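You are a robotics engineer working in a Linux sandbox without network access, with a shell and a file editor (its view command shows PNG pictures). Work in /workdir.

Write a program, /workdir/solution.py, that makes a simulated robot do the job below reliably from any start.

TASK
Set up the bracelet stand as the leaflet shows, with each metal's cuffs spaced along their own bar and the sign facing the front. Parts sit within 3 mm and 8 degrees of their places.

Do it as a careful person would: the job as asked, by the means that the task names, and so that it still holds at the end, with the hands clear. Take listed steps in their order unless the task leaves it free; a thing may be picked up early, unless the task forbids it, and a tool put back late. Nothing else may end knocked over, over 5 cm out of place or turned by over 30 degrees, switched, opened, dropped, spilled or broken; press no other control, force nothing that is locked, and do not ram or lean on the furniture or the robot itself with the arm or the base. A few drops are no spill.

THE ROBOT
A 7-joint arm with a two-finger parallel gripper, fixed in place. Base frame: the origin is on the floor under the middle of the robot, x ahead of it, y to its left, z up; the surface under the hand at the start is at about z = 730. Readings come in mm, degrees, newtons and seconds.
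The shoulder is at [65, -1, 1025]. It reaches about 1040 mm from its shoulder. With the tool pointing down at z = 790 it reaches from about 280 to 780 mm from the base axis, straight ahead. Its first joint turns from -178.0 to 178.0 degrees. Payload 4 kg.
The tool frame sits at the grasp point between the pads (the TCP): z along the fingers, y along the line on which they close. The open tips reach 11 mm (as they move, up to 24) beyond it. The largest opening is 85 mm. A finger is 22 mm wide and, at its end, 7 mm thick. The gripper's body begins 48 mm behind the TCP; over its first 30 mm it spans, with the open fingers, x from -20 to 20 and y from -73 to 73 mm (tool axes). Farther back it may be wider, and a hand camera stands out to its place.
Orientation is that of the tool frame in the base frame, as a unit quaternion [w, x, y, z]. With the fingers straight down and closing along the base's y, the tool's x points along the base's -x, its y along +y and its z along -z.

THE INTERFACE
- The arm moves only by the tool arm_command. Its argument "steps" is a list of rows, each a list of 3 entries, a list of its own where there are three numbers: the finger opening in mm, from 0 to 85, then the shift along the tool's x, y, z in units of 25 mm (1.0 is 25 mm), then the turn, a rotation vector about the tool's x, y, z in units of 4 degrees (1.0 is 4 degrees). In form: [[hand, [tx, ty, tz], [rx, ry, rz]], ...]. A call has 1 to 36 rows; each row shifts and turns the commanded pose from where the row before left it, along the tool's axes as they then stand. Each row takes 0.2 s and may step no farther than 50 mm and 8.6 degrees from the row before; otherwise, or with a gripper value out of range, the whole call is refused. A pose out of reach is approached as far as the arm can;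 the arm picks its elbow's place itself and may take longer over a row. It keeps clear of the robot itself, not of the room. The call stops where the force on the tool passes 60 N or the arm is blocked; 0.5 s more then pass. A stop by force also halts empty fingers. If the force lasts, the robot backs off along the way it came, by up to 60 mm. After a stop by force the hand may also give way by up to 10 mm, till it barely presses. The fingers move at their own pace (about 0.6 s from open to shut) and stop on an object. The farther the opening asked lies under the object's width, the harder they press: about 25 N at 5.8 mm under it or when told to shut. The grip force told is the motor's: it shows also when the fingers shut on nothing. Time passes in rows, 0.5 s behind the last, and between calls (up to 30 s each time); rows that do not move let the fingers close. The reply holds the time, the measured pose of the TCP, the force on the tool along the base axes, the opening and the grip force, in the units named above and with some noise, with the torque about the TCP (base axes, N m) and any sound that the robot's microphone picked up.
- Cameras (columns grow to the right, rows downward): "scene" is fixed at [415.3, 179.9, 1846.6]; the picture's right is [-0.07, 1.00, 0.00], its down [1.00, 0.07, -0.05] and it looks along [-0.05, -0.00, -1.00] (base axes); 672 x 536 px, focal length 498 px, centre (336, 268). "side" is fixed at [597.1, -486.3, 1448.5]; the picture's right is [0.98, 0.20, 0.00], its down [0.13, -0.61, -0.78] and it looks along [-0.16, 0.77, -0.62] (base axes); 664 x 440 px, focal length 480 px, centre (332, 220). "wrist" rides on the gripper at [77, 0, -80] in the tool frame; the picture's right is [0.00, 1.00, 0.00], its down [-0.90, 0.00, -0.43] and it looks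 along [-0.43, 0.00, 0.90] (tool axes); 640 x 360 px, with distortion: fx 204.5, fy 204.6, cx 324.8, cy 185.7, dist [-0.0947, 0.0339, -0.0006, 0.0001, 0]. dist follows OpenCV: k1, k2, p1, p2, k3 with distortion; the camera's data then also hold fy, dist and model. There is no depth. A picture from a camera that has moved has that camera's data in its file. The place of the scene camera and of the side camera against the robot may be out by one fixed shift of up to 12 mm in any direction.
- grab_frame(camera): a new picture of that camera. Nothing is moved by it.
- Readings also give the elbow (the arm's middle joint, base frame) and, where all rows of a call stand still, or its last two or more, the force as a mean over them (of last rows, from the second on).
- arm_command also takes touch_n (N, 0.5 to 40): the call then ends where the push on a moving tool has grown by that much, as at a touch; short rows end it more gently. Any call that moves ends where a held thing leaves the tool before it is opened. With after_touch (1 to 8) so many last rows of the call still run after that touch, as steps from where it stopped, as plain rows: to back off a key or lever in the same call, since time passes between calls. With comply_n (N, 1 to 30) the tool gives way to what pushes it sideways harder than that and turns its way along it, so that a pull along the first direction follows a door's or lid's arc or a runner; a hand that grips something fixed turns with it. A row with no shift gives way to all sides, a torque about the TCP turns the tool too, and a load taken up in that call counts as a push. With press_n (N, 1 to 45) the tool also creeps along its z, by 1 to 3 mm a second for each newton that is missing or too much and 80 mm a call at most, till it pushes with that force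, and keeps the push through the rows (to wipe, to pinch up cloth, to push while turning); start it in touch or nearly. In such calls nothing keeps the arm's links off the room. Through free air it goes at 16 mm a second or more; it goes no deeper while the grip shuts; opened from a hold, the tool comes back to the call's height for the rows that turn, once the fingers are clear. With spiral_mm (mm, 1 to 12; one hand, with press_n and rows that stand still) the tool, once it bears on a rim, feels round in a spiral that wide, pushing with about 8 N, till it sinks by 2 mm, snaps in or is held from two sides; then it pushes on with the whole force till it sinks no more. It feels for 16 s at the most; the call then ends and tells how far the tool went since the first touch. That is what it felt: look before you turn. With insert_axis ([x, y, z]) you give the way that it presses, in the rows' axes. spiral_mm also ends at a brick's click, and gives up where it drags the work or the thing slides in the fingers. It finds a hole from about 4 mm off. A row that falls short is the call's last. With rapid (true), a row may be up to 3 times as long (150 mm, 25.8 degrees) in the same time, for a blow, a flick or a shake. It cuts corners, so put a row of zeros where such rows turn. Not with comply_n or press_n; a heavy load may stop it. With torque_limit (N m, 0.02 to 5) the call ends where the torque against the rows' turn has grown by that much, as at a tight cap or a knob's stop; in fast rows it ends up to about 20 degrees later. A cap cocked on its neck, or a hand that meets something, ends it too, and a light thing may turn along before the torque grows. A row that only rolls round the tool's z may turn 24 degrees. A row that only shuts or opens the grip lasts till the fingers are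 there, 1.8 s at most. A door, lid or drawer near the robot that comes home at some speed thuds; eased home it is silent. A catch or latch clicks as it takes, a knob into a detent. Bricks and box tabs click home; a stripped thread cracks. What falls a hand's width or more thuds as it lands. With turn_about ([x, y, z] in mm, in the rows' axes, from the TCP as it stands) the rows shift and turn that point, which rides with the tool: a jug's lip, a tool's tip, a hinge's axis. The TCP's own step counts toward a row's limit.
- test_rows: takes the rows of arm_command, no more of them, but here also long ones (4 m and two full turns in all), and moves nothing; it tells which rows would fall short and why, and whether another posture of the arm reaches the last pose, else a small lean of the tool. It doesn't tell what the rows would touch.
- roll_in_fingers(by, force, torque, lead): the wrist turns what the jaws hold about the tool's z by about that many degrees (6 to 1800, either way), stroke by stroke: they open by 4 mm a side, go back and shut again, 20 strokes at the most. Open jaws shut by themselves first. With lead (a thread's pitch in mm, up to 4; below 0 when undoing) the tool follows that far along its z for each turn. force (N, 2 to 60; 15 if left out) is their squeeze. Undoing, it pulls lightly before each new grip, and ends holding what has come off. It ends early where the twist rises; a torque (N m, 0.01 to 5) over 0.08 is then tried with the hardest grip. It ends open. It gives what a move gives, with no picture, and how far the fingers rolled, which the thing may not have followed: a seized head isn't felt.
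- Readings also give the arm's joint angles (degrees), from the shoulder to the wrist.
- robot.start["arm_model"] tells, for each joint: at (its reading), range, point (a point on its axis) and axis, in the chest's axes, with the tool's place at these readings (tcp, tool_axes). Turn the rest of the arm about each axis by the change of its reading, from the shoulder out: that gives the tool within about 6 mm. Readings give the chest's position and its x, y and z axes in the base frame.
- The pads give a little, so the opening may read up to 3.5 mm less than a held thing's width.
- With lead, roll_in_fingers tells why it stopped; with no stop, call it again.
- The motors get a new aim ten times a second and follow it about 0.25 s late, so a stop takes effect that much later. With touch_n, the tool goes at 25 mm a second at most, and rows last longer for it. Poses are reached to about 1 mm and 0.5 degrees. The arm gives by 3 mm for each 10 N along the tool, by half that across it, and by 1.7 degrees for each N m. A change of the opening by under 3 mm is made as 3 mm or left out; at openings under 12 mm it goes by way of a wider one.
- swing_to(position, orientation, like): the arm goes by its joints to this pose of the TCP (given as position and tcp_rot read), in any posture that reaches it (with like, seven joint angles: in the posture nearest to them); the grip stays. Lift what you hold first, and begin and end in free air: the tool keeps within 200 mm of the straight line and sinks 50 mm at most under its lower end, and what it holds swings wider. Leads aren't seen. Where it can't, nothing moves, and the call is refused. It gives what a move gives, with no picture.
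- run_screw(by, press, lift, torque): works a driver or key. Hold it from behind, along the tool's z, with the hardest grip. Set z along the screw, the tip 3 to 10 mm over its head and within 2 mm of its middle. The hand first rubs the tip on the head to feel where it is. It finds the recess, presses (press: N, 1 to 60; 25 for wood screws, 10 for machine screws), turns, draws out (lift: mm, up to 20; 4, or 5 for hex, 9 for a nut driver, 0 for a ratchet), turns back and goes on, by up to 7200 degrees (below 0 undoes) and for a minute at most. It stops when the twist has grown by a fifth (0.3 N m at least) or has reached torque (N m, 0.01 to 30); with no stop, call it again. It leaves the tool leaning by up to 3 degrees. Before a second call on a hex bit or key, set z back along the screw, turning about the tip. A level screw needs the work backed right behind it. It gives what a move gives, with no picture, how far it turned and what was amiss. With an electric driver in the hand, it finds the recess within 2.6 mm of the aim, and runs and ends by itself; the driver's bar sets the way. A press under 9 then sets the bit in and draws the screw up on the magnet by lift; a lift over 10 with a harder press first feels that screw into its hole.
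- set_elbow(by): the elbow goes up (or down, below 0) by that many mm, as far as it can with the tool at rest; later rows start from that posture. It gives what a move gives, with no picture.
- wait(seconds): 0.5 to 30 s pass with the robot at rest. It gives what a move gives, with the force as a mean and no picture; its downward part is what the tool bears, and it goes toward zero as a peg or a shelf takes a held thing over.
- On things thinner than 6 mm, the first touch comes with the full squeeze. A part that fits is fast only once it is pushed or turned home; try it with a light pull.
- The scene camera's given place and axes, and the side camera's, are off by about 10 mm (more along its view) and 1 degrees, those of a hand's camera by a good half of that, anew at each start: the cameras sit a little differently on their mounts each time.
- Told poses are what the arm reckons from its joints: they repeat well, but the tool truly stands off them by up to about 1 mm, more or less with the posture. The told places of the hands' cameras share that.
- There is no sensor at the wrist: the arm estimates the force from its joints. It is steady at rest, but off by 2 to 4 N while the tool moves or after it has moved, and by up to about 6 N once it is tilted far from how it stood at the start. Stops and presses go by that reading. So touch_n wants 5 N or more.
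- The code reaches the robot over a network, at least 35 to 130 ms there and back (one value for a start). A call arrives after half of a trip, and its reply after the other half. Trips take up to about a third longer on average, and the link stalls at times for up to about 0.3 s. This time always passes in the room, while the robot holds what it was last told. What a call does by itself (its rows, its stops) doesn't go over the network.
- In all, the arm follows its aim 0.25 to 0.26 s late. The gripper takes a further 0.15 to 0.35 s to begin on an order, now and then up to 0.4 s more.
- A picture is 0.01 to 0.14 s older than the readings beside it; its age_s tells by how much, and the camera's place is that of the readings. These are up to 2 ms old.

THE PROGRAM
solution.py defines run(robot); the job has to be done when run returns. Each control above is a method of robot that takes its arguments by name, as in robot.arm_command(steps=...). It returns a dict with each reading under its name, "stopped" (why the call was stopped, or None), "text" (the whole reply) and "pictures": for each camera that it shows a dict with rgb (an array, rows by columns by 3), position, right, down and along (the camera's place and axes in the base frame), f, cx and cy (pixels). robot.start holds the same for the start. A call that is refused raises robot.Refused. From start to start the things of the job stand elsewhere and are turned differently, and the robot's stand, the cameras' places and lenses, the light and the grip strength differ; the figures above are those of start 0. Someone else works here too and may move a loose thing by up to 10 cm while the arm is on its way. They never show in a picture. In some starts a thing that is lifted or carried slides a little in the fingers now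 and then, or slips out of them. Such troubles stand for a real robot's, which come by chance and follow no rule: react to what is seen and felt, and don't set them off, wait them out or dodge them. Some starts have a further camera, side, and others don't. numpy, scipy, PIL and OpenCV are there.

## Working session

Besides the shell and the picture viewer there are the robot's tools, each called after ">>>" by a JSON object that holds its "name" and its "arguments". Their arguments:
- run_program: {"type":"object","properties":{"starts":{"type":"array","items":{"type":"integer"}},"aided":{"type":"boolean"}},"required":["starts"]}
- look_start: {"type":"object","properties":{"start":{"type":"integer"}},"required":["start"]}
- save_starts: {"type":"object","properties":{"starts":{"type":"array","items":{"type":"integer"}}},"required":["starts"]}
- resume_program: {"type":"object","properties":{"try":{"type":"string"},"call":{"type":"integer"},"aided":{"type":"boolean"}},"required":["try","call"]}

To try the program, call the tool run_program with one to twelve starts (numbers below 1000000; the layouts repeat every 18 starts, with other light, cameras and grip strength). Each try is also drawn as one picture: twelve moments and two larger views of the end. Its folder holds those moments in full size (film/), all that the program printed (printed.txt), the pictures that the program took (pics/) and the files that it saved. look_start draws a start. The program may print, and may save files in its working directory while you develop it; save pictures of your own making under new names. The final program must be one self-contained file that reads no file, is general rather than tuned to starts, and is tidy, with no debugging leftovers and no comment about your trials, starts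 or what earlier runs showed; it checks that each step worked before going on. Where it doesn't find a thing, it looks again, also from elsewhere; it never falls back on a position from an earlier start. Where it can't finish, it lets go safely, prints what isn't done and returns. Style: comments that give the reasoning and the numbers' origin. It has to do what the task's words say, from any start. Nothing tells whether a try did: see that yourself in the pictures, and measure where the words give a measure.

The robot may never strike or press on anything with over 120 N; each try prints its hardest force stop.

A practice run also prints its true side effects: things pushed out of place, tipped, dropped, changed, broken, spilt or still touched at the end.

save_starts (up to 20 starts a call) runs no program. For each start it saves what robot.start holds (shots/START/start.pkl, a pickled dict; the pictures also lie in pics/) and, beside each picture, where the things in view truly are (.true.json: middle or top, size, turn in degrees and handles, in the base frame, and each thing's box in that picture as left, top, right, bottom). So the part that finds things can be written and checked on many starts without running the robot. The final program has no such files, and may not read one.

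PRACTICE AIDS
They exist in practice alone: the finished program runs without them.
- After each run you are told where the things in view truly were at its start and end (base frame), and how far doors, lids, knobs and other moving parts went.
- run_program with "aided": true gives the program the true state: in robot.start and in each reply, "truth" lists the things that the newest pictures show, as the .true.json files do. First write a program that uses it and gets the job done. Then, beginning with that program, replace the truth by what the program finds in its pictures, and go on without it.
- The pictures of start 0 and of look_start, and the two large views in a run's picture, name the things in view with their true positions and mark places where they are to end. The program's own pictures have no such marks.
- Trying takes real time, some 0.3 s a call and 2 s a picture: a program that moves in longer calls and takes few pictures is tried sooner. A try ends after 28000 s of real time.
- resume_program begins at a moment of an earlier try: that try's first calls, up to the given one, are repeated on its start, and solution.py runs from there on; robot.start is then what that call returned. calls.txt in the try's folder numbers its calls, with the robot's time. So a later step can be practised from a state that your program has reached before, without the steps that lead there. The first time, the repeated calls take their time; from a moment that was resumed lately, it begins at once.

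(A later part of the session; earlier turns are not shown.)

```bash
cd /workdir && ls && wc -l src/*.py && cat src/a_*.py src/b_*.py
```

```text
build.py
cal7.pkl
calls.py
clr.py
core.py
dbg.py
e1.py
e2.py
e3.py
ed.py
exp1.py
exp2.py
exp3.py
exp4.py
lg.py
lib0.py
m1.py
m2.py
m3.py
m4.py
m5.py
m6.py
meas.py
mont.py
off.py
pic.py
pics
runs
shots
solution.py
src
src_v1
src_v2
src_v3
start0
t1.py
t10.py
t11.py
t12.py
t13.py
t14.py
t15.py
t16.py
t17.py
t18.py
t19.py
t2.py
t20.py
t21.py
t22.py
t23.py
t24.py
t25.py
t26.py
t27.py
t28.py
t3.py
t4.py
t5.py
t6.py
t7.py
t8.py
t9.py
v
x_drop.py
x_run.py
x_survey.py
  246 src/a_geometry.py
  179 src/b_kit.py
  298 src/c_vision.py
  117 src/d_arm.py
  196 src/e_bench.py
  250 src/f_parts.py
  282 src/g_survey.py
  120 src/h_plan.py
  248 src/i_job.py
 1936 total
"""Sets up the bracelet stand in the order of its leaflet.

Everything is planned in the stand's frame: the origin lies on top of the base board, midway
between its two long slots; u runs to the right (to the cuff racks), v to the back (to the
leaflet), z up. Lengths are in mm, angles in degrees, poses are 4 x 4 matrices.

The sizes of the kit were measured by triangulation in hand-camera pictures; the places of the
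parts on the finished stand are read off the leaflet. Where the kit lies, how the hand camera sits
on its mount and where each part is are found anew, by fitting these shapes to edges in pictures.
"""
import collections
import functools
import itertools

import cv2
import numpy as np
from scipy.spatial.transform import Rotation


class Trouble(Exception):
    """A step did not go as it should; the text says what was seen or felt."""


class Stuck(Exception):
    """The job cannot go on."""


# ---------------------------------------------------------------- poses

X, Y, Z = np.eye(3)


def pose(position=(0, 0, 0), rotation=np.eye(3)):
    T = np.eye(4)
    T[:3, :3], T[:3, 3] = rotation, position
    return T


def shift(x, y, z):
    return pose((x, y, z))


def up(height):
    return shift(0, 0, height)


def turn(axis, degrees):
    return pose(rotation=cv2.Rodrigues(np.radians(degrees) * np.asarray(axis, float))[0])


def inverse(T):
    return pose(-T[:3, :3].T @ T[:3, 3], T[:3, :3].T)


def apply(T, points):
    return np.asarray(points, float) @ T[:3, :3].T + T[:3, 3]


def from_twist(twist):
    """The pose for three shifts and a rotation vector in degrees."""
    return shift(*twist[:3]) @ turn(twist[3:], 1)


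def to_twist(T):
    return np.r_[T[:3, 3], np.degrees(Rotation.from_matrix(T[:3, :3]).as_rotvec())]


def apart(A, B):
    """Distance and angle between two poses."""
    twist = to_twist(inverse(A) @ B)
    return np.linalg.norm(twist[:3]), np.linalg.norm(twist[3:])


def between(A, B, share):
    return A @ from_twist(share * to_twist(inverse(A) @ B))


def along_path(path, spacing):
    """Poses all along a path, at most about spacing mm apart."""
    return [between(a, b, share) for a, b in zip(path, path[1:])
            for share in np.linspace(0, 1, 2 + int(apart(a, b)[0] / spacing))[1:]]


def unit(vectors):
    return vectors / (np.linalg.norm(vectors, axis=-1, keepdims=True) + 1e-9)


def heading(degrees, elevation=0):
    a, e = np.radians([degrees, elevation])
    return np.array([np.cos(a) * np.cos(e), np.sin(a) * np.cos(e), np.sin(e)])


def lean_of(direction):
    """The angle between a unit vector and the vertical."""
    return np.degrees(np.arccos(np.clip(direction[2], -1, 1)))


def levelled(T, axis):
    """The two turns about that axis of T that make its y level."""
    level = np.cross(T[2, :3], axis)
    angle = np.degrees(np.arctan2(np.cross(Y, level) @ axis, level[1]))
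    return [turn(axis, angle), turn(axis, angle + 180)]


def hand_down(yaw, tilt=0, roll=0):
    """Fingers down with the camera's side towards yaw; tilt swings the tips to that side."""
    return turn(Z, yaw) @ turn(X, 180) @ turn(Y, tilt) @ turn(X, roll)


# ---------------------------------------------------------------- shapes

class Solid:
    """A box, or a cylinder about its z; serves to tell what is hidden and what is in the way."""

    def __init__(self, T, half, is_round=False):
        self.T, self.half, self.is_round = T, np.asarray(half, float), is_round
        self.radius = np.linalg.norm(self.half)

    def moved(self, T):
        return Solid(T @ self.T, self.half, self.is_round)

    def local(self, points):
        return (points - self.T[:3, 3]) @ self.T[:3, :3]

    def distance(self, points):
        p = np.abs(self.local(points))
        if self.is_round:
            out = np.c_[np.hypot(p[:, 0], p[:, 1]), p[:, 2]] - self.half[1:]
        else:
            out = p - self.half
        return np.linalg.norm(np.maximum(out, 0), axis=1) + np.minimum(out.max(axis=1), 0)

    def hides(self, points, eye, grow):
        """Which of the points this solid, grown by so many mm, hides from the eye."""
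        half = np.maximum(self.half + grow, 0.2)
        p = self.local(points)
        ray = self.local(eye) - p + 1e-9
        a, b = (-half - p) / ray, (half - p) / ray
        enter, leave = np.minimum(a, b).max(axis=1), np.maximum(a, b).min(axis=1)
        if self.is_round:
            square = (ray[:, :2] ** 2).sum(axis=1)
            middle = -(p[:, :2] * ray[:, :2]).sum(axis=1) / square
            spread = middle ** 2 - ((p[:, :2] ** 2).sum(axis=1) - half[0] ** 2) / square
            spread = np.sqrt(np.maximum(spread, 0))
            enter, leave = np.maximum(enter, middle - spread), np.minimum(leave, middle + spread)
        return (enter < leave) & (leave > 0) & (enter < 1)

    def skin(self, spacing):
        """Points all over the surface."""
        counts = np.ceil(2 * self.half / spacing).astype(int) + 1 + self.is_round
        grid = np.stack(np.meshgrid(*[np.linspace(-1, 1, n) for n in counts]), -1).reshape(-1, 3)
        grid = grid[np.abs(grid).max(axis=1) > 0.999]
        if self.is_round:
            grid[:, :2] = unit(grid[:, :2]) * np.abs(grid[:, :2]).max(axis=1, keepdims=True)
        return apply(self.T, grid * self.half)


def box(centre, size):
    return Solid(pose(centre), np.divide(size, 2))


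def cylinder(centre, radius, length, along_x=False):
    return Solid(pose(centre) @ turn(Y, 90 * along_x), (radius, radius, length / 2), True)


def link(a, b, thickness, width):
    """A box between two points (y, z), so wide along x."""
    dy, dz = np.subtract(b, a)
    T = shift(0, *np.add(a, b) / 2) @ turn(X, np.degrees(np.arctan2(dz, dy)))
    return Solid(T, (width / 2, np.hypot(dy, dz) / 2, thickness / 2))


def edge(a, b, normal_1, normal_2, crease, polarity=0, spacing=2.5):
    """Rows of: point, direction, the two faces' normals, whether it shows as a crease, polarity."""
    a, b = np.asarray(a, float), np.asarray(b, float)
    length = np.linalg.norm(b - a)
    count = max(1, int(length / spacing))
    points = a + np.outer((np.arange(count) + 0.5) / count, b - a)
    rest = np.r_[(b - a) / length, normal_1, normal_2, crease, polarity]
    return np.c_[points, np.tile(rest, (count, 1))]


def prism_edges(outline, width, creases=True, spacing=2.5):
    """Edges of an anticlockwise outline in (y, z) that is drawn out along x."""
    corners = np.c_[np.zeros(len(outline)), outline]
    following = np.roll(corners, -1, axis=0)
    normals = unit(np.cross(following - corners, X))
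    half, rows = X * width / 2, []
    for a, b, normal, before in zip(corners, following, normals, np.roll(normals, 1, axis=0)):
        rows += [edge(a + s * half, b + s * half, normal, s * X, creases, 0, spacing)
                 for s in (-1, 1)]
        rows.append(edge(a - half, a + half, normal, before, creases and normal @ before < 0.8,
                         0, spacing))
    return np.vstack(rows)


def moved_edges(T, rows):
    turned = [rows[:, k:k + 3] @ T[:3, :3].T for k in (3, 6, 9)]
    return np.hstack([apply(T, rows[:, :3]), *turned, rows[:, 12:]])


def box_edges(centre, size, spacing=2.5):
    outline = np.array([(-1, -1), (1, -1), (1, 1), (-1, 1)]) * np.divide(size[1:], 2)
    return moved_edges(pose(centre), prism_edges(outline, size[0], spacing=spacing))


def lathe_edges(profile, spacing=2.5, facets=28):
    """Edges of a profile of (radius, z), given anticlockwise, that is spun about z."""
    corners = np.array([(r, 0, z) for r, z in profile], float)
    normals = unit(np.cross(Y, np.diff(corners, axis=0)))
    back, on = (turn(Z, s * 180 / facets)[:3, :3] for s in (-1, 1))
    rows = []
    for k, normal in enumerate(normals):
        if abs(normal[0]) > 0.1:
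            rows.append(edge(corners[k], corners[k + 1], back @ normal, on @ normal, False, 0,
                             spacing))
        if k and corners[k, 0] > 0:
            rows.append(edge(corners[k] - Y / 2, corners[k] + Y / 2, normal, normals[k - 1],
                             normal @ normals[k - 1] < 0.5))
    rows = np.vstack(rows)
    return np.vstack([moved_edges(turn(Z, 360 * k / facets), rows) for k in range(facets)])


def flat_edges(centre, size, polarity, spacing):
    """A level rectangle that is redder (+1) or less red (-1) inside than around it."""
    c = [np.add(centre, (a * size[0] / 2, b * size[1] / 2, 0))
         for a, b in ((-1, -1), (1, -1), (1, 1), (-1, 1))]
    return np.vstack([edge(c[k - 1], c[k], Z, Z, True, polarity, spacing) for k in range(4)])


class Shape:
    def __init__(self, edges, solids, twins=(np.eye(4),)):
        """twins are the turns that leave the shape as it looks."""
        self.edges, self.solids, self.twins = np.vstack(edges), solids, twins
        self.skin = np.vstack([s.skin(max(6, s.radius / 12)) for s in solids])
        self.middle = (self.skin.min(axis=0) + self.skin.max(axis=0)) / 2
        self.radius = np.linalg.norm(self.skin - self.middle, axis=1).max()

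    def outline(self, eye):
        """The edge rows that face the eye as outlines or as clear creases."""
        rows = self.edges
        ray = unit(eye - rows[:, :3])
        a, b = (ray * rows[:, 6:9]).sum(axis=1), (ray * rows[:, 9:12]).sum(axis=1)
        shown = (a * b < 0) | ((rows[:, 12] > 0) & (np.minimum(a, b) > 0.25))
        end_on = np.abs((ray * rows[:, 3:6]).sum(axis=1)) > 0.96
        return rows[shown & ~end_on]
# ---------------------------------------------------------------- the kit

MAT_Z, TABLE_Z = -18, -27
TABLE_HEIGHT = 730                                   # in the robot's frame, as the task gives it
TABLE = ((0, 215, TABLE_Z), (1134, 780))              # middle of the top, size
MAT = ((35, 30, MAT_Z), (860, 320))
BOARD = ((35, -10, 0), (320, 210))
SLOT_U, SLOT_SIZE = 100, (10, 121)
SIGN_V, SIGN_SLOT_SIZE = -103.7, (141.4, 7)
HOLE, HOLE_SIZE = (160, -40), (14.8, 14.8)
TAB_DEPTH, PEG_DEPTH, SIGN_DEPTH = 13.5, 13, 12
NOTCHES = ((-62, 55), (0, 85), (62, 115))            # v and z of their floors, front to back
BAR_RADIUS, BAR_END = 12, 12
CUFF_RADIUS, CUFF_WALL, CUFF_WIDTH = 29, 1.8, 13
CUFF_PLACES = (-55, 0, 55)                           # along the bar, from the view "from above"
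CUFF_METALS = ("copper", "brass", "aluminium")       # front to back, as the leaflet shows
FLANGE_TOP, RING_HEIGHT = 10, 8
RACK_V, RACK_U, RAIL_TOP = (-70, 30, 130), (246, 424), 44
RACK_PLACES = (287, 335, 383)
SIDE_HOLDERS = ((-329, 70), (-377, 70))
BAR_PLACES = ((-167, 60), (-222, 60), (-277, 60))
SIGN_HOLDER, HOLDER_TOP = (-237, -102), -8
HALF_TURN = (np.eye(4), turn(Z, 180))


def side_shape():
    outline = [(-85, 0), (-60, 0), (-60, -TAB_DEPTH), (60, -TAB_DEPTH), (60, 0), (85, 0)]
    solids = [box((0, 0, -TAB_DEPTH / 2), (9, 120, TAB_DEPTH))]
    for (v, floor), (front, back) in zip(NOTCHES[::-1], ((31, 85), (-31, 31), (-85, -31))):
        top = floor + 15
        outline += [(back, top), (v + 9, top), (v + 6.5, top - 2.5), (v + 6.5, floor),
                    (v - 6.5, floor), (v - 6.5, top - 2.5), (v - 9, top), (front, top)]
        solids += [link((front, floor / 2), (back, floor / 2), floor, 9),
                   link((front, floor + 7.5), (v - 8, floor + 7.5), 15, 9),
                   link((v + 8, floor + 7.5), (back, floor + 7.5), 15, 9)]
    return Shape([prism_edges(outline, 9)], solids)


def bar_shape():
    velvet = lathe_edges([(0, -94), (BAR_RADIUS, -94), (BAR_RADIUS, 94), (0, 94)], 5)
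    ends = [((s * 103, 0, 0), (18, BAR_END, BAR_END)) for s in (-1, 1)]
    return Shape([moved_edges(turn(Y, 90), velvet)] + [box_edges(*end, 2) for end in ends],
                 [cylinder((0, 0, 0), BAR_RADIUS, 188, True)] + [box(*end) for end in ends],
                 [half @ turn(X, roll) for half in HALF_TURN for roll in (0, 90, 180, 270)])


def cuff_shape():
    def arc(radius, count):                          # the gap at the bottom spans 64 degrees
        angles = np.radians(np.linspace(-58, 238, count))
        return radius * np.c_[np.cos(angles), np.sin(angles)]

    outline = np.vstack([arc(CUFF_RADIUS, 45), arc(CUFF_RADIUS - CUFF_WALL, 45)[::-1]])
    middle = arc(CUFF_RADIUS - CUFF_WALL / 2, 15)
    solids = [link(a, b, 1.2, CUFF_WIDTH) for a, b in zip(middle, middle[1:])]
    return Shape([prism_edges(outline, CUFF_WIDTH, creases=False)], solids, HALF_TURN)


def post_shape():
    profile = [(0, 0), (14.6, 0), (14.6, FLANGE_TOP), (8.3, FLANGE_TOP), (8.3, 40), (2, 62), (0, 62)]
    return Shape([lathe_edges(profile), PEG.edges],
                 [*PEG.solids, cylinder((0, 0, 5), 14.6, 10), cylinder((0, 0, 25), 8.3, 30),
                  cylinder((0, 0, 45), 5.4, 10), cylinder((0, 0, 56), 2, 12)],
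                 [turn(Z, angle) for angle in (0, 90, 180, 270)])


def ring_shape():
    low, high = -RING_HEIGHT / 2, RING_HEIGHT / 2
    edges = lathe_edges([(9, low), (11, low), (11, high), (9, high), (9, low), (11, low)])
    corners = [10 * heading(angle)[:2] for angle in range(0, 361, 45)]
    walls = [link(a, b, 1.2, RING_HEIGHT).moved(turn(Y, 90)) for a, b in zip(corners, corners[1:])]
    return Shape([edges], walls, (np.eye(4), turn(X, 180)))


def fixture_shape():
    """What is fixed: mat, board, racks and holders."""
    edges = [flat_edges(*MAT, -1, 10), flat_edges(*BOARD, 1, 5),
             flat_edges((0, SIGN_V, 0), SIGN_SLOT_SIZE, -1, 3),
             flat_edges((*HOLE, 0), HOLE_SIZE, -1, 2)]
    edges += [flat_edges((s * SLOT_U, 0, 0), SLOT_SIZE, -1, 3) for s in (-1, 1)]
    solids = [box(np.subtract(top, (0, 0, depth / 2)), (*size, depth))
              for (top, size), depth in ((MAT, 9), (BOARD, 18))]
    for v in RACK_V:
        solids += [box((u, v, 15), (8, 20, 66)) for u in RACK_U]
        solids.append(box((335, v, RAIL_TOP - 4), (170, 8, 8)))
        edges += [flat_edges((u, v, 48), (8, 20), 1, 3) for u in RACK_U]
        edges.append(flat_edges((335, v, RAIL_TOP), (170, 8), 1, 5))
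    solids += [box((*place, -13), (21, 133, 10)) for place in SIDE_HOLDERS]
    solids += [box((*SIGN_HOLDER, -13), (153, 18, 10)), box((35, 152, -12), (26, 26, 12))]
    solids += [cylinder((u, 152, -16), 7.4, 4) for u in (110, 175)]
    solids.append(box((-350, -119.5, MAT_Z - 0.5), (70, 15, 1)))     # the mat's label
    edges.append(flat_edges((35, 152, -6), (25.6, 25.6), 1, 3))
    return Shape(edges, solids)


def box_shape(centre, size, spacing, twins=HALF_TURN):
    return Shape([box_edges(centre, size, spacing)], [box(centre, size)], twins)


PEG = box_shape((0, 0, -PEG_DEPTH / 2), (13.8, 13.8, PEG_DEPTH), 1.2)
SIDE, BAR, CUFF, POST, RING = side_shape(), bar_shape(), cuff_shape(), post_shape(), ring_shape()
SIGN = box_shape((0, 0, 21), (140, 6, 42), 2.5)
FIXTURES = fixture_shape()

# The leaflet is an A3 card that leans back by 30 degrees on a prop; its origin is mid its foot.
LEAFLET = Shape([moved_edges(turn(X, 60), flat_edges((0, 148, 0), (420, 297), 0, 10))],
                [box((0, 148, -3), (420, 297, 6)).moved(turn(X, 60)), box((0, 95, 15), (420, 150, 30)),
                 box((0, 2, 2), (420, 12, 4))])

# Only to be kept clear of: the table, the wall at its left end and the cloth behind the racks.
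SURROUNDINGS = [box(TABLE[0] - 20 * Z, (*TABLE[1], 40)), box((-570, 200, 300), (40, 900, 700)),
                box((420, 330, TABLE_Z + 20), (240, 120, 40))]


def over(area, u, v, margin=0):
    (middle_u, middle_v, _), (length, width) = area
    return (abs(u - middle_u) < length / 2 + margin) & (abs(v - middle_v) < width / 2 + margin)


def ground(u, v):
    return np.where(over(BOARD, u, v), 0, np.where(over(MAT, u, v), MAT_Z, TABLE_Z))


# ---------------------------------------------------------------- the hand

def tip_reach(opening):
    """How far the tips stand beyond the TCP: they swing on links of 57 mm."""
    return np.sqrt(57.15 ** 2 - (opening / 2 - 5) ** 2) - 33


@functools.lru_cache(maxsize=None)
def hand_solids(opening):
    """Fingers and palm in the tool frame, as measured in side views of the hand."""
    pad, tip = opening / 2, tip_reach(opening)
    solids = [box((0, 0, -80), (42, 84, 40)), box((0, 0, -54), (30, 44, 12))]
    for s in (-1, 1):
        inner, outer = (s * (pad + 8), tip - 44), (s * (pad + 25.5), tip - 51)
        crank = (s * 60, -65 - 24 * (opening / 85) ** 1.2)
        solids += [box((0, s * (pad + 3.75), tip - 18.75), (22, 7.5, 37.5)),
                   box((0, s * (pad + 10.5), tip - 23), (15, 7, 35)),
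                   link(inner, outer, 12, 28), link(outer, crank, 13, 32),
                   link((s * 13, -77), inner, 12, 39), cylinder((0, *inner), 6, 30, True),
                   cylinder((0, *outer), 6.3, 29, True), cylinder((0, *crank), 7, 32, True)]
    return solids


# Behind the palm: wrist, hand camera on its stalk, and two housings, all with some mm to spare.
WRIST = [cylinder((0, 0, -165), 42, 130), cylinder((0, 0, -295), 55, 130),
         box((83, 0, -98), (46, 40, 44)), box((52, 0, -120), (36, 24, 30)),
         box((58, 0, -158), (50, 104, 42)), box((-45, 0, -104), (32, 36, 42))]


@functools.lru_cache(maxsize=None)
def hand_skin(opening, spacing):
    return np.vstack([s.skin(spacing) for s in hand_solids(opening)]
                     + [s.skin(max(spacing, 12)) for s in WRIST])


def depth_in(points, solids):
    """How deep each point lies in any of the solids."""
    depths = np.zeros(len(points))
    for solid in solids:
        extent = np.abs(solid.T[:3, :3]) @ solid.half
        near = (np.abs(points - solid.T[:3, 3]) < extent).all(axis=1)
        if near.any():
            depths[near] = np.maximum(depths[near], -solid.distance(points[near]))
    return depths


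def clearance(points, solids, enough=20):
    """The least distance between the points and the solids, up to enough."""
    low, high = points.min(axis=0), points.max(axis=0)
    least = enough
    for solid in solids:
        middle, extent = solid.T[:3, 3], np.abs(solid.T[:3, :3]) @ solid.half + enough
        if np.all(middle + extent > low) and np.all(middle - extent < high):
            near = points[(np.abs(points - middle) < extent).all(axis=1)]
            if len(near):
                least = min(least, solid.distance(near).min())
    return least
```

```bash
cd /workdir && cat src/c_*.py
```

```text
# ---------------------------------------------------------------- vision

BLUR, EXTRA, ERODE = 0.4, 1, 3


def told_pose(picture):
    axes = np.column_stack([picture["right"], picture["down"], picture["along"]])
    return pose(picture["position"], Rotation.from_matrix(axes).as_matrix())


def sample(image, pixels):
    """The image at pixels, an array (..., 2) of any shape."""
    flat = np.clip(pixels.reshape(-1, 2), -9, 9999).astype(np.float32)
    grid = np.resize(flat, (len(flat) // 1024 + 1, 1024, 2))
    values = cv2.remap(image, grid, None, cv2.INTER_LINEAR, borderMode=cv2.BORDER_REPLICATE)
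    return values.reshape(-1, *image.shape[2:])[:len(flat)].reshape(pixels.shape[:-1] + image.shape[2:])


class View:
    """A picture with its camera's pose, and the fingers that stood in front of it."""

    def __init__(self, picture, camera, fingers=()):
        self.picture, self.camera, self.fingers = picture, camera, fingers
        self.image = cv2.GaussianBlur(picture["rgb"].astype(np.float32), (0, 0), 0.7)

    @property
    def eye(self):
        return self.camera[:3, 3]

    def project(self, points):
        """Pixels of the points, and whether they lie in the picture."""
        c = self.picture
        local = (points - self.eye) @ self.camera[:3, :3]
        depth = np.maximum(local[..., 2], 1e-3)
        x, y = local[..., 0] / depth, local[..., 1] / depth
        k1, k2, p1, p2, k3 = c.get("dist", np.zeros(5))
        r = x * x + y * y
        scale = 1 + r * (k1 + r * (k2 + r * k3))
        column = c["cx"] + c["f"] * (x * scale + 2 * p1 * x * y + p2 * (r + 2 * x * x))
        row = c["cy"] + c.get("fy", c["f"]) * (y * scale + 2 * p2 * x * y + p1 * (r + 2 * y * y))
        rows, columns = self.image.shape[:2]
        inside = (depth > 15) & (r < 3) & (column > 4) & (column < columns - 5)
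        return np.stack([column, row], -1), inside & (row > 4) & (row < rows - 5)

    def unhidden(self, points, solids, grow=-0.5):
        """Which points are in plain sight. Solids shrink a little so as not to hide their own edges."""
        free = self.project(points)[1]
        rays = unit(points - self.eye)
        for group, by in ((self.fingers, grow + 1.5), (solids, grow)):
            for solid in group:
                middle = solid.T[:3, 3] - self.eye
                aside = middle @ middle - np.maximum(rays @ middle, 0) ** 2
                test = free & (aside < (solid.radius + 2 * max(by, 0)) ** 2)
                if test.any():
                    free[test] = ~solid.hides(points[test], self.eye, by)
        return free

    def outline(self, shape, T):
        return moved_edges(T, shape.outline(apply(inverse(T), self.eye)))

    def across(self, rows):
        """Pixels of edge rows, and the directions along and across the edges in the picture."""
        pixels = self.project(rows[:, :3])[0]
        along = unit(self.project(rows[:, :3] + 0.2 * rows[:, 3:6])[0] - pixels)
        return pixels, along, along[:, ::-1] * (1, -1)

    def match(self, rows, reach):
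        """Seeks the colour step within reach pixels across each edge point.

        Returns whether one was found, how many pixels off it lies, and by how many pixels the
        point moves towards it for a mm along u, v and z.
        """
        pixels, along, normal = self.across(rows)
        steps = np.arange(-reach - 1, reach + 1.01, 0.25)
        line = pixels[:, None] + steps[:, None] * normal[:, None]
        profile = sum(sample(self.image, line + k * along[:, None]) for k in (-1, 0, 1)) / 3
        slope, steps = profile[:, 4:] - profile[:, :-4], steps[2:-2]
        strength = np.linalg.norm(slope, axis=2) * (rows[:, 13:] * slope[..., 0] >= 0)
        inner = strength[:, 2:-2]
        peaks = inner * (inner >= strength[:, 1:-3]) * (inner >= strength[:, 3:-1])
        best = (peaks * np.exp(-0.5 * (steps[2:-2] / reach) ** 2)).argmax(axis=1)
        each = np.arange(len(rows))
        a, b, c = (strength[each, best + k] for k in (0, 2, 4))
        offset = steps[best + 2] + 0.5 * np.clip(0.5 * (a - c) / np.minimum(a - 2 * b + c, -1e-6), -1, 1)
        gain = np.stack([((self.project(rows[:, :3] + 0.1 * axis)[0] - pixels) * normal).sum(axis=1)
                         for axis in (X, Y, Z)], axis=1) / 0.1
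        return peaks[each, best] > 5, offset, gain   # grain alone makes steps of up to about 4

    def explain(self, solids):
        """Works out the edges that are left on the table when all that is known is blanked out.

        Each pixel of field holds the edge's direction as cos and sin of twice its angle, scaled
        down where the edge is faint, and whether the pixel counts.
        """
        c, (height, width) = self.picture, self.image.shape[:2]
        lens = np.array([[c["f"], 0, c["cx"]], [0, c.get("fy", c["f"]), c["cy"]], [0, 0, 1]])
        grid = np.dstack(np.meshgrid(np.arange(0.5, width, 2), np.arange(0.5, height, 2)))
        rays = cv2.undistortPoints(grid.reshape(-1, 1, 2), lens, c.get("dist"))[:, 0]
        rays = np.c_[rays, np.ones(len(rays))] @ self.camera[:3, :3].T
        ends = self.eye + rays * (self.eye[2] - TABLE_Z) / np.maximum(-rays[:, 2:], 0.05)
        rim = over(TABLE, ends[:, 0], ends[:, 1], 5) & ~over(TABLE, ends[:, 0], ends[:, 1], -3)
        counts = self.unhidden(ends, solids, 1.5) & ~rim
        counts = cv2.resize(counts.reshape(grid.shape[:2]).astype(np.uint8), (width, height),
                            interpolation=cv2.INTER_NEAREST)
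        counts = cv2.erode(counts, np.ones((ERODE, ERODE)))
        r, g, b = np.moveaxis(self.image + 4, 2, 0)
        cloth = cv2.morphologyEx(np.uint8((b > 1.15 * g) & (b > 1.4 * r)), cv2.MORPH_CLOSE, np.ones((9, 9)))
        counts[cv2.dilate(cv2.erode(cloth, np.ones((3, 3))), np.ones((9, 9))) > 0] = 0
        rows = FIXTURES.edges[self.project(FIXTURES.edges[:, :3])[1]]
        lines = [self.project(rows[:, :3] + by * rows[:, 3:6])[0] for by in (-5, 5)]
        cv2.polylines(counts, list(np.stack(lines, 1).round().astype(np.int32)), False, 0, 3)
        fine, coarse = ([cv2.Sobel(image, cv2.CV_32F, *order, scale=1 / 8) for order in ((1, 0), (0, 1))]
                        for image in (self.image, cv2.GaussianBlur(self.image, (0, 0), 2.5)))
        energy, soft = (np.square(slopes).sum(axis=(0, 3)) for slopes in (fine, coarse))
        sharp = np.clip(1.6 * (1 - np.sqrt(soft / (energy + 1e-3))), 0, 1)   # shadows have soft edges
        dx, dy = fine
        field = np.dstack([(dx * dx - dy * dy).sum(axis=2), 2 * (dx * dy).sum(axis=2)])
        field *= (sharp / (energy + 40))[..., None]
        self.field = np.dstack([field * counts[..., None], counts])

    def agreement(self, rows):
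        """The summed agreement of the edges with the field, and how many of their points count."""
        pixels, _, normal = self.across(rows)
        doubled = np.c_[normal[:, 0] ** 2 - normal[:, 1] ** 2, 2 * normal[:, 0] * normal[:, 1]]
        field = sample(self.field, pixels)
        return np.array([(field[:, :2] * doubled).sum(), field[:, 2].sum()])

    def evidence(self, points, field):
        """Which points the field shows, and for those the six numbers that, multiplied with
        products(d, d), give the agreement of an edge that runs along d through the point."""
        pixels, shown = self.project(points)
        field = sample(field, pixels[shown])
        shown[shown] = field[:, 2] > 0.3
        field = field[field[:, 2] > 0.3]
        ray = unit(points[shown] - self.eye)
        x = unit(np.cross(self.camera[:3, 1], ray))
        y = np.cross(ray, x)
        form = field[:, :1] * (products(y, y) - products(x, x)) - 2 * field[:, 1:2] * products(x, y)
        return shown, form


def products(a, b):
    """The six entries of the symmetric product of vectors, scaled so that dot products hold."""
    i, j = [0, 1, 2, 0, 0, 1], [0, 1, 2, 1, 2, 2]
    return (a[:, i] * b[:, j] + a[:, j] * b[:, i]) / np.sqrt([4, 4, 4, 2, 2, 2])


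def twist_gain(points, gain, T):
    """Pixels per mm and per degree, for shifts along and turns about the axes of T."""
    lever = np.cross(points - T[:3, 3], gain)
    return np.c_[gain @ T[:3, :3], np.radians(lever @ T[:3, :3])]


def robust_step(gains, offsets, sigma, so_far, reach):
    """The step that best explains the offsets; sigma is how far each unknown may be from zero.

    Stray matches are weighted down. Errors along one edge are much alike, so a point counts as if
    it were good to one pixel only.
    """
    prior = 1 / np.square(sigma)
    step = np.zeros(len(prior))
    for scale in np.geomspace(reach, max(0.4, reach / 5), 6):
        weighted = gains.T / (1 + ((offsets - gains @ step) / scale) ** 2)
        step = np.linalg.solve(weighted @ gains + np.diag(prior), weighted @ offsets - prior * so_far)
    return step


def fit(shape, T, views, solids, sigma, axes=np.eye(4), reaches=(6, 4, 2.5, 1.5)):
    """Moves the shape from T onto the edges in the views.

    sigma tells how far it may be off along and about axes (given in the shape's frame). Returns the
    pose, the share of its visible edge points that lie on edges, and their number.
    """
    start = T @ axes
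    for reach in (*reaches, None):
        in_the_way = solids + [s.moved(T) for s in shape.solids]
        gains, offsets, seen = [np.zeros((0, 6))], [np.zeros(0)], 0
        for view in views:
            rows = view.outline(shape, T)
            rows = rows[view.unhidden(rows[:, :3], in_the_way)]
            if len(rows):
                found, offset, gain = view.match(rows, reach or 2.5)
                gains.append(twist_gain(rows[found, :3], gain[found], T @ axes))
                offsets.append(offset[found])
                seen += len(rows)
        gains, offsets = np.vstack(gains), np.concatenate(offsets)
        if reach:
            step = robust_step(gains, offsets, sigma, to_twist(inverse(start) @ T @ axes), reach)
            T = T @ axes @ from_twist(step) @ inverse(axes)
    return T, np.sum(np.abs(offsets) < 1) / max(seen, 1), seen


def likeness(shape, T, views, solids):
    """How well the leftover edges in the views show the shape at T; 1 at best."""
    in_the_way = solids + [s.moved(T) for s in shape.solids]
    sums = np.array([0.0, 50])                       # keeps scraps of an outline from winning
    for view in views:
        rows = view.outline(shape, T)
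        rows = rows[view.unhidden(rows[:, :3], in_the_way)]
        if len(rows):
            sums += view.agreement(rows)
    return sums[0] / sums[1]


def nearest(views, point, count):
    showing = [view for view in views if view.unhidden(point[None], [])[0]]
    return sorted(showing, key=lambda view: np.linalg.norm(view.eye - point))[:count]


def orientations(axis, leans, step, spins, stances):
    """Turns that point the axis all round, step degrees apart, at each of the leans.

    A thing that lies about flat may have any of the spins; a steeper one rests in one of its stances.
    """
    turns = []
    for lean in leans:
        count = max(1, round(360 * np.sin(np.radians(lean)) / step))
        turns += [turn(Z, 360 * k / count) @ turn(Y, lean) @ turn(Z, spin) @ turn(np.cross(axis, Z), 90)
                  for k in range(count) for spin in (stances if 20 < lean < 160 else spins)]
    return turns


def scan(shape, turns, views, solids, low, high, spacing, keep):
    """The poses, with the shape's middle between low and high, that the leftover edges vote for.

    The edges of all views are gathered in a grid over the table, once for each of 32 directions.
    They meet in the same cells only where they truly are, so sliding the turned shape through the
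    grid finds it at any height. Cells deep in the solids vote against it.
    """
    directions = np.array([heading(137.5 * k, np.degrees(np.arcsin((k + 0.5) / 32))) for k in range(32)])
    turned = []
    for R in turns:                                  # 120 of the edge points that show from above
        rows = np.vstack([shape.outline(300 * heading(a, 62) @ R[:3, :3]) for a in range(0, 360, 72)])
        rows = rows[np.linspace(0, len(rows) - 1, 120).astype(int)]
        turned.append(moved_edges(R @ pose(-shape.middle), rows))
    cells = np.round([edges[:, :3] / spacing for edges in turned]).astype(int)
    first = cells.min(axis=(0, 1))
    size = np.ceil(np.subtract(high, low) / spacing).astype(int) + 1
    whole = size + cells.max(axis=(0, 1)) - first
    blurs = [BLUR * spacing * view.picture["f"] / np.linalg.norm(view.eye - np.clip(view.eye, low, high))
             for view in views]                      # in pixels, so that no edge falls between cells
    fields = [cv2.GaussianBlur(view.field, (0, 0), blur) for view, blur in zip(views, blurs)]
    grid = np.full((len(directions), *whole[::-1]), -50, np.int16)
    for layer in range(whole[2]):
        points = low + spacing * (first + np.indices((1, *whole[1::-1])).reshape(3, -1).T[:, ::-1] + layer * Z)
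        if points[0, 2] > TABLE_Z - spacing:
            forms, counts = np.zeros((len(points), 6)), np.full((len(points), 1), EXTRA)
            for view, field in zip(views, fields):
                shown, form = view.evidence(points, field)
                forms[shown] += form
                counts[shown] += 1
            votes = 100 * products(directions, directions) @ (forms / counts).T
            votes[:, depth_in(points, solids) > 4.5] = -50
            grid[:, layer] = votes.reshape(-1, *whole[1::-1])
    size = size[::-1]
    best, which = np.full(size, -30000, np.int16), np.zeros(size, int)
    for k, (edges, corners) in enumerate(zip(turned, (cells - first)[..., ::-1])):
        votes = np.zeros(size, np.int16)
        for direction, corner in zip(np.abs(edges[:, 3:6] @ directions.T).argmax(axis=1), corners):
            votes += grid[(direction, *map(slice, corner, corner + size))]
        which[votes > best] = k
        best = np.maximum(best, votes)
    chosen, around = [], int(max(10, shape.radius / 4) / spacing)
    for _ in range(keep):
        cell = np.unravel_index(best.argmax(), size)
        chosen.append(pose(low + spacing * np.array(cell[::-1])) @ turns[which[cell]] @ pose(-shape.middle))
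        best[tuple(slice(max(c - around, 0), c + around + 1) for c in cell)] = -30000
    return chosen


def find_mat(pictures):
    """The stand's frame to some mm, from the green mat as seen in the pictures, or None."""
    size = 4.0                                       # mm a pixel of the plan view
    x, y = np.meshgrid(*[np.arange(-1200, 1200, size)] * 2)
    plan = np.dstack([x, y, np.full_like(x, TABLE_HEIGHT + MAT_Z - TABLE_Z)])
    green = np.zeros(x.shape, np.float32)
    for picture in pictures:
        view = View(picture, told_pose(picture))
        pixels, inside = view.project(plan)
        r, g, b = np.moveaxis(sample(view.image, pixels) + 4, 2, 0)
        green += inside & (g > 1.14 * r) & (b > 0.72 * g) & (b < 1.3 * g)
    green = np.minimum(green, 1)
    a, b = np.meshgrid(*[np.arange(-135, 136) * size] * 2)

    def best_at(yaw):
        c, s = heading(yaw)[:2]
        u, v = a * c + b * s, b * c - a * s
        bare = over(MAT, u, v) & ~over(BOARD, u, v)
        pattern = np.where(bare, 1, -1.0 * over(MAT, u, v, 25)).astype(np.float32) / np.float32(bare.sum())
        _, score, _, (column, row) = cv2.minMaxLoc(cv2.matchTemplate(green, pattern, cv2.TM_CCORR))
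        return score, yaw, x[row + 135, column + 135], y[row + 135, column + 135]

    rough = max(best_at(yaw) for yaw in range(0, 360, 4))[1]
    score, yaw, x0, y0 = max(best_at(rough + d) for d in np.arange(-3, 3.1, 0.5))
    # Parts and the arm cover some of the mat, so well under all of it shows green.
    return shift(x0, y0, TABLE_HEIGHT - TABLE_Z) @ turn(Z, yaw) if score > 0.3 else None
```

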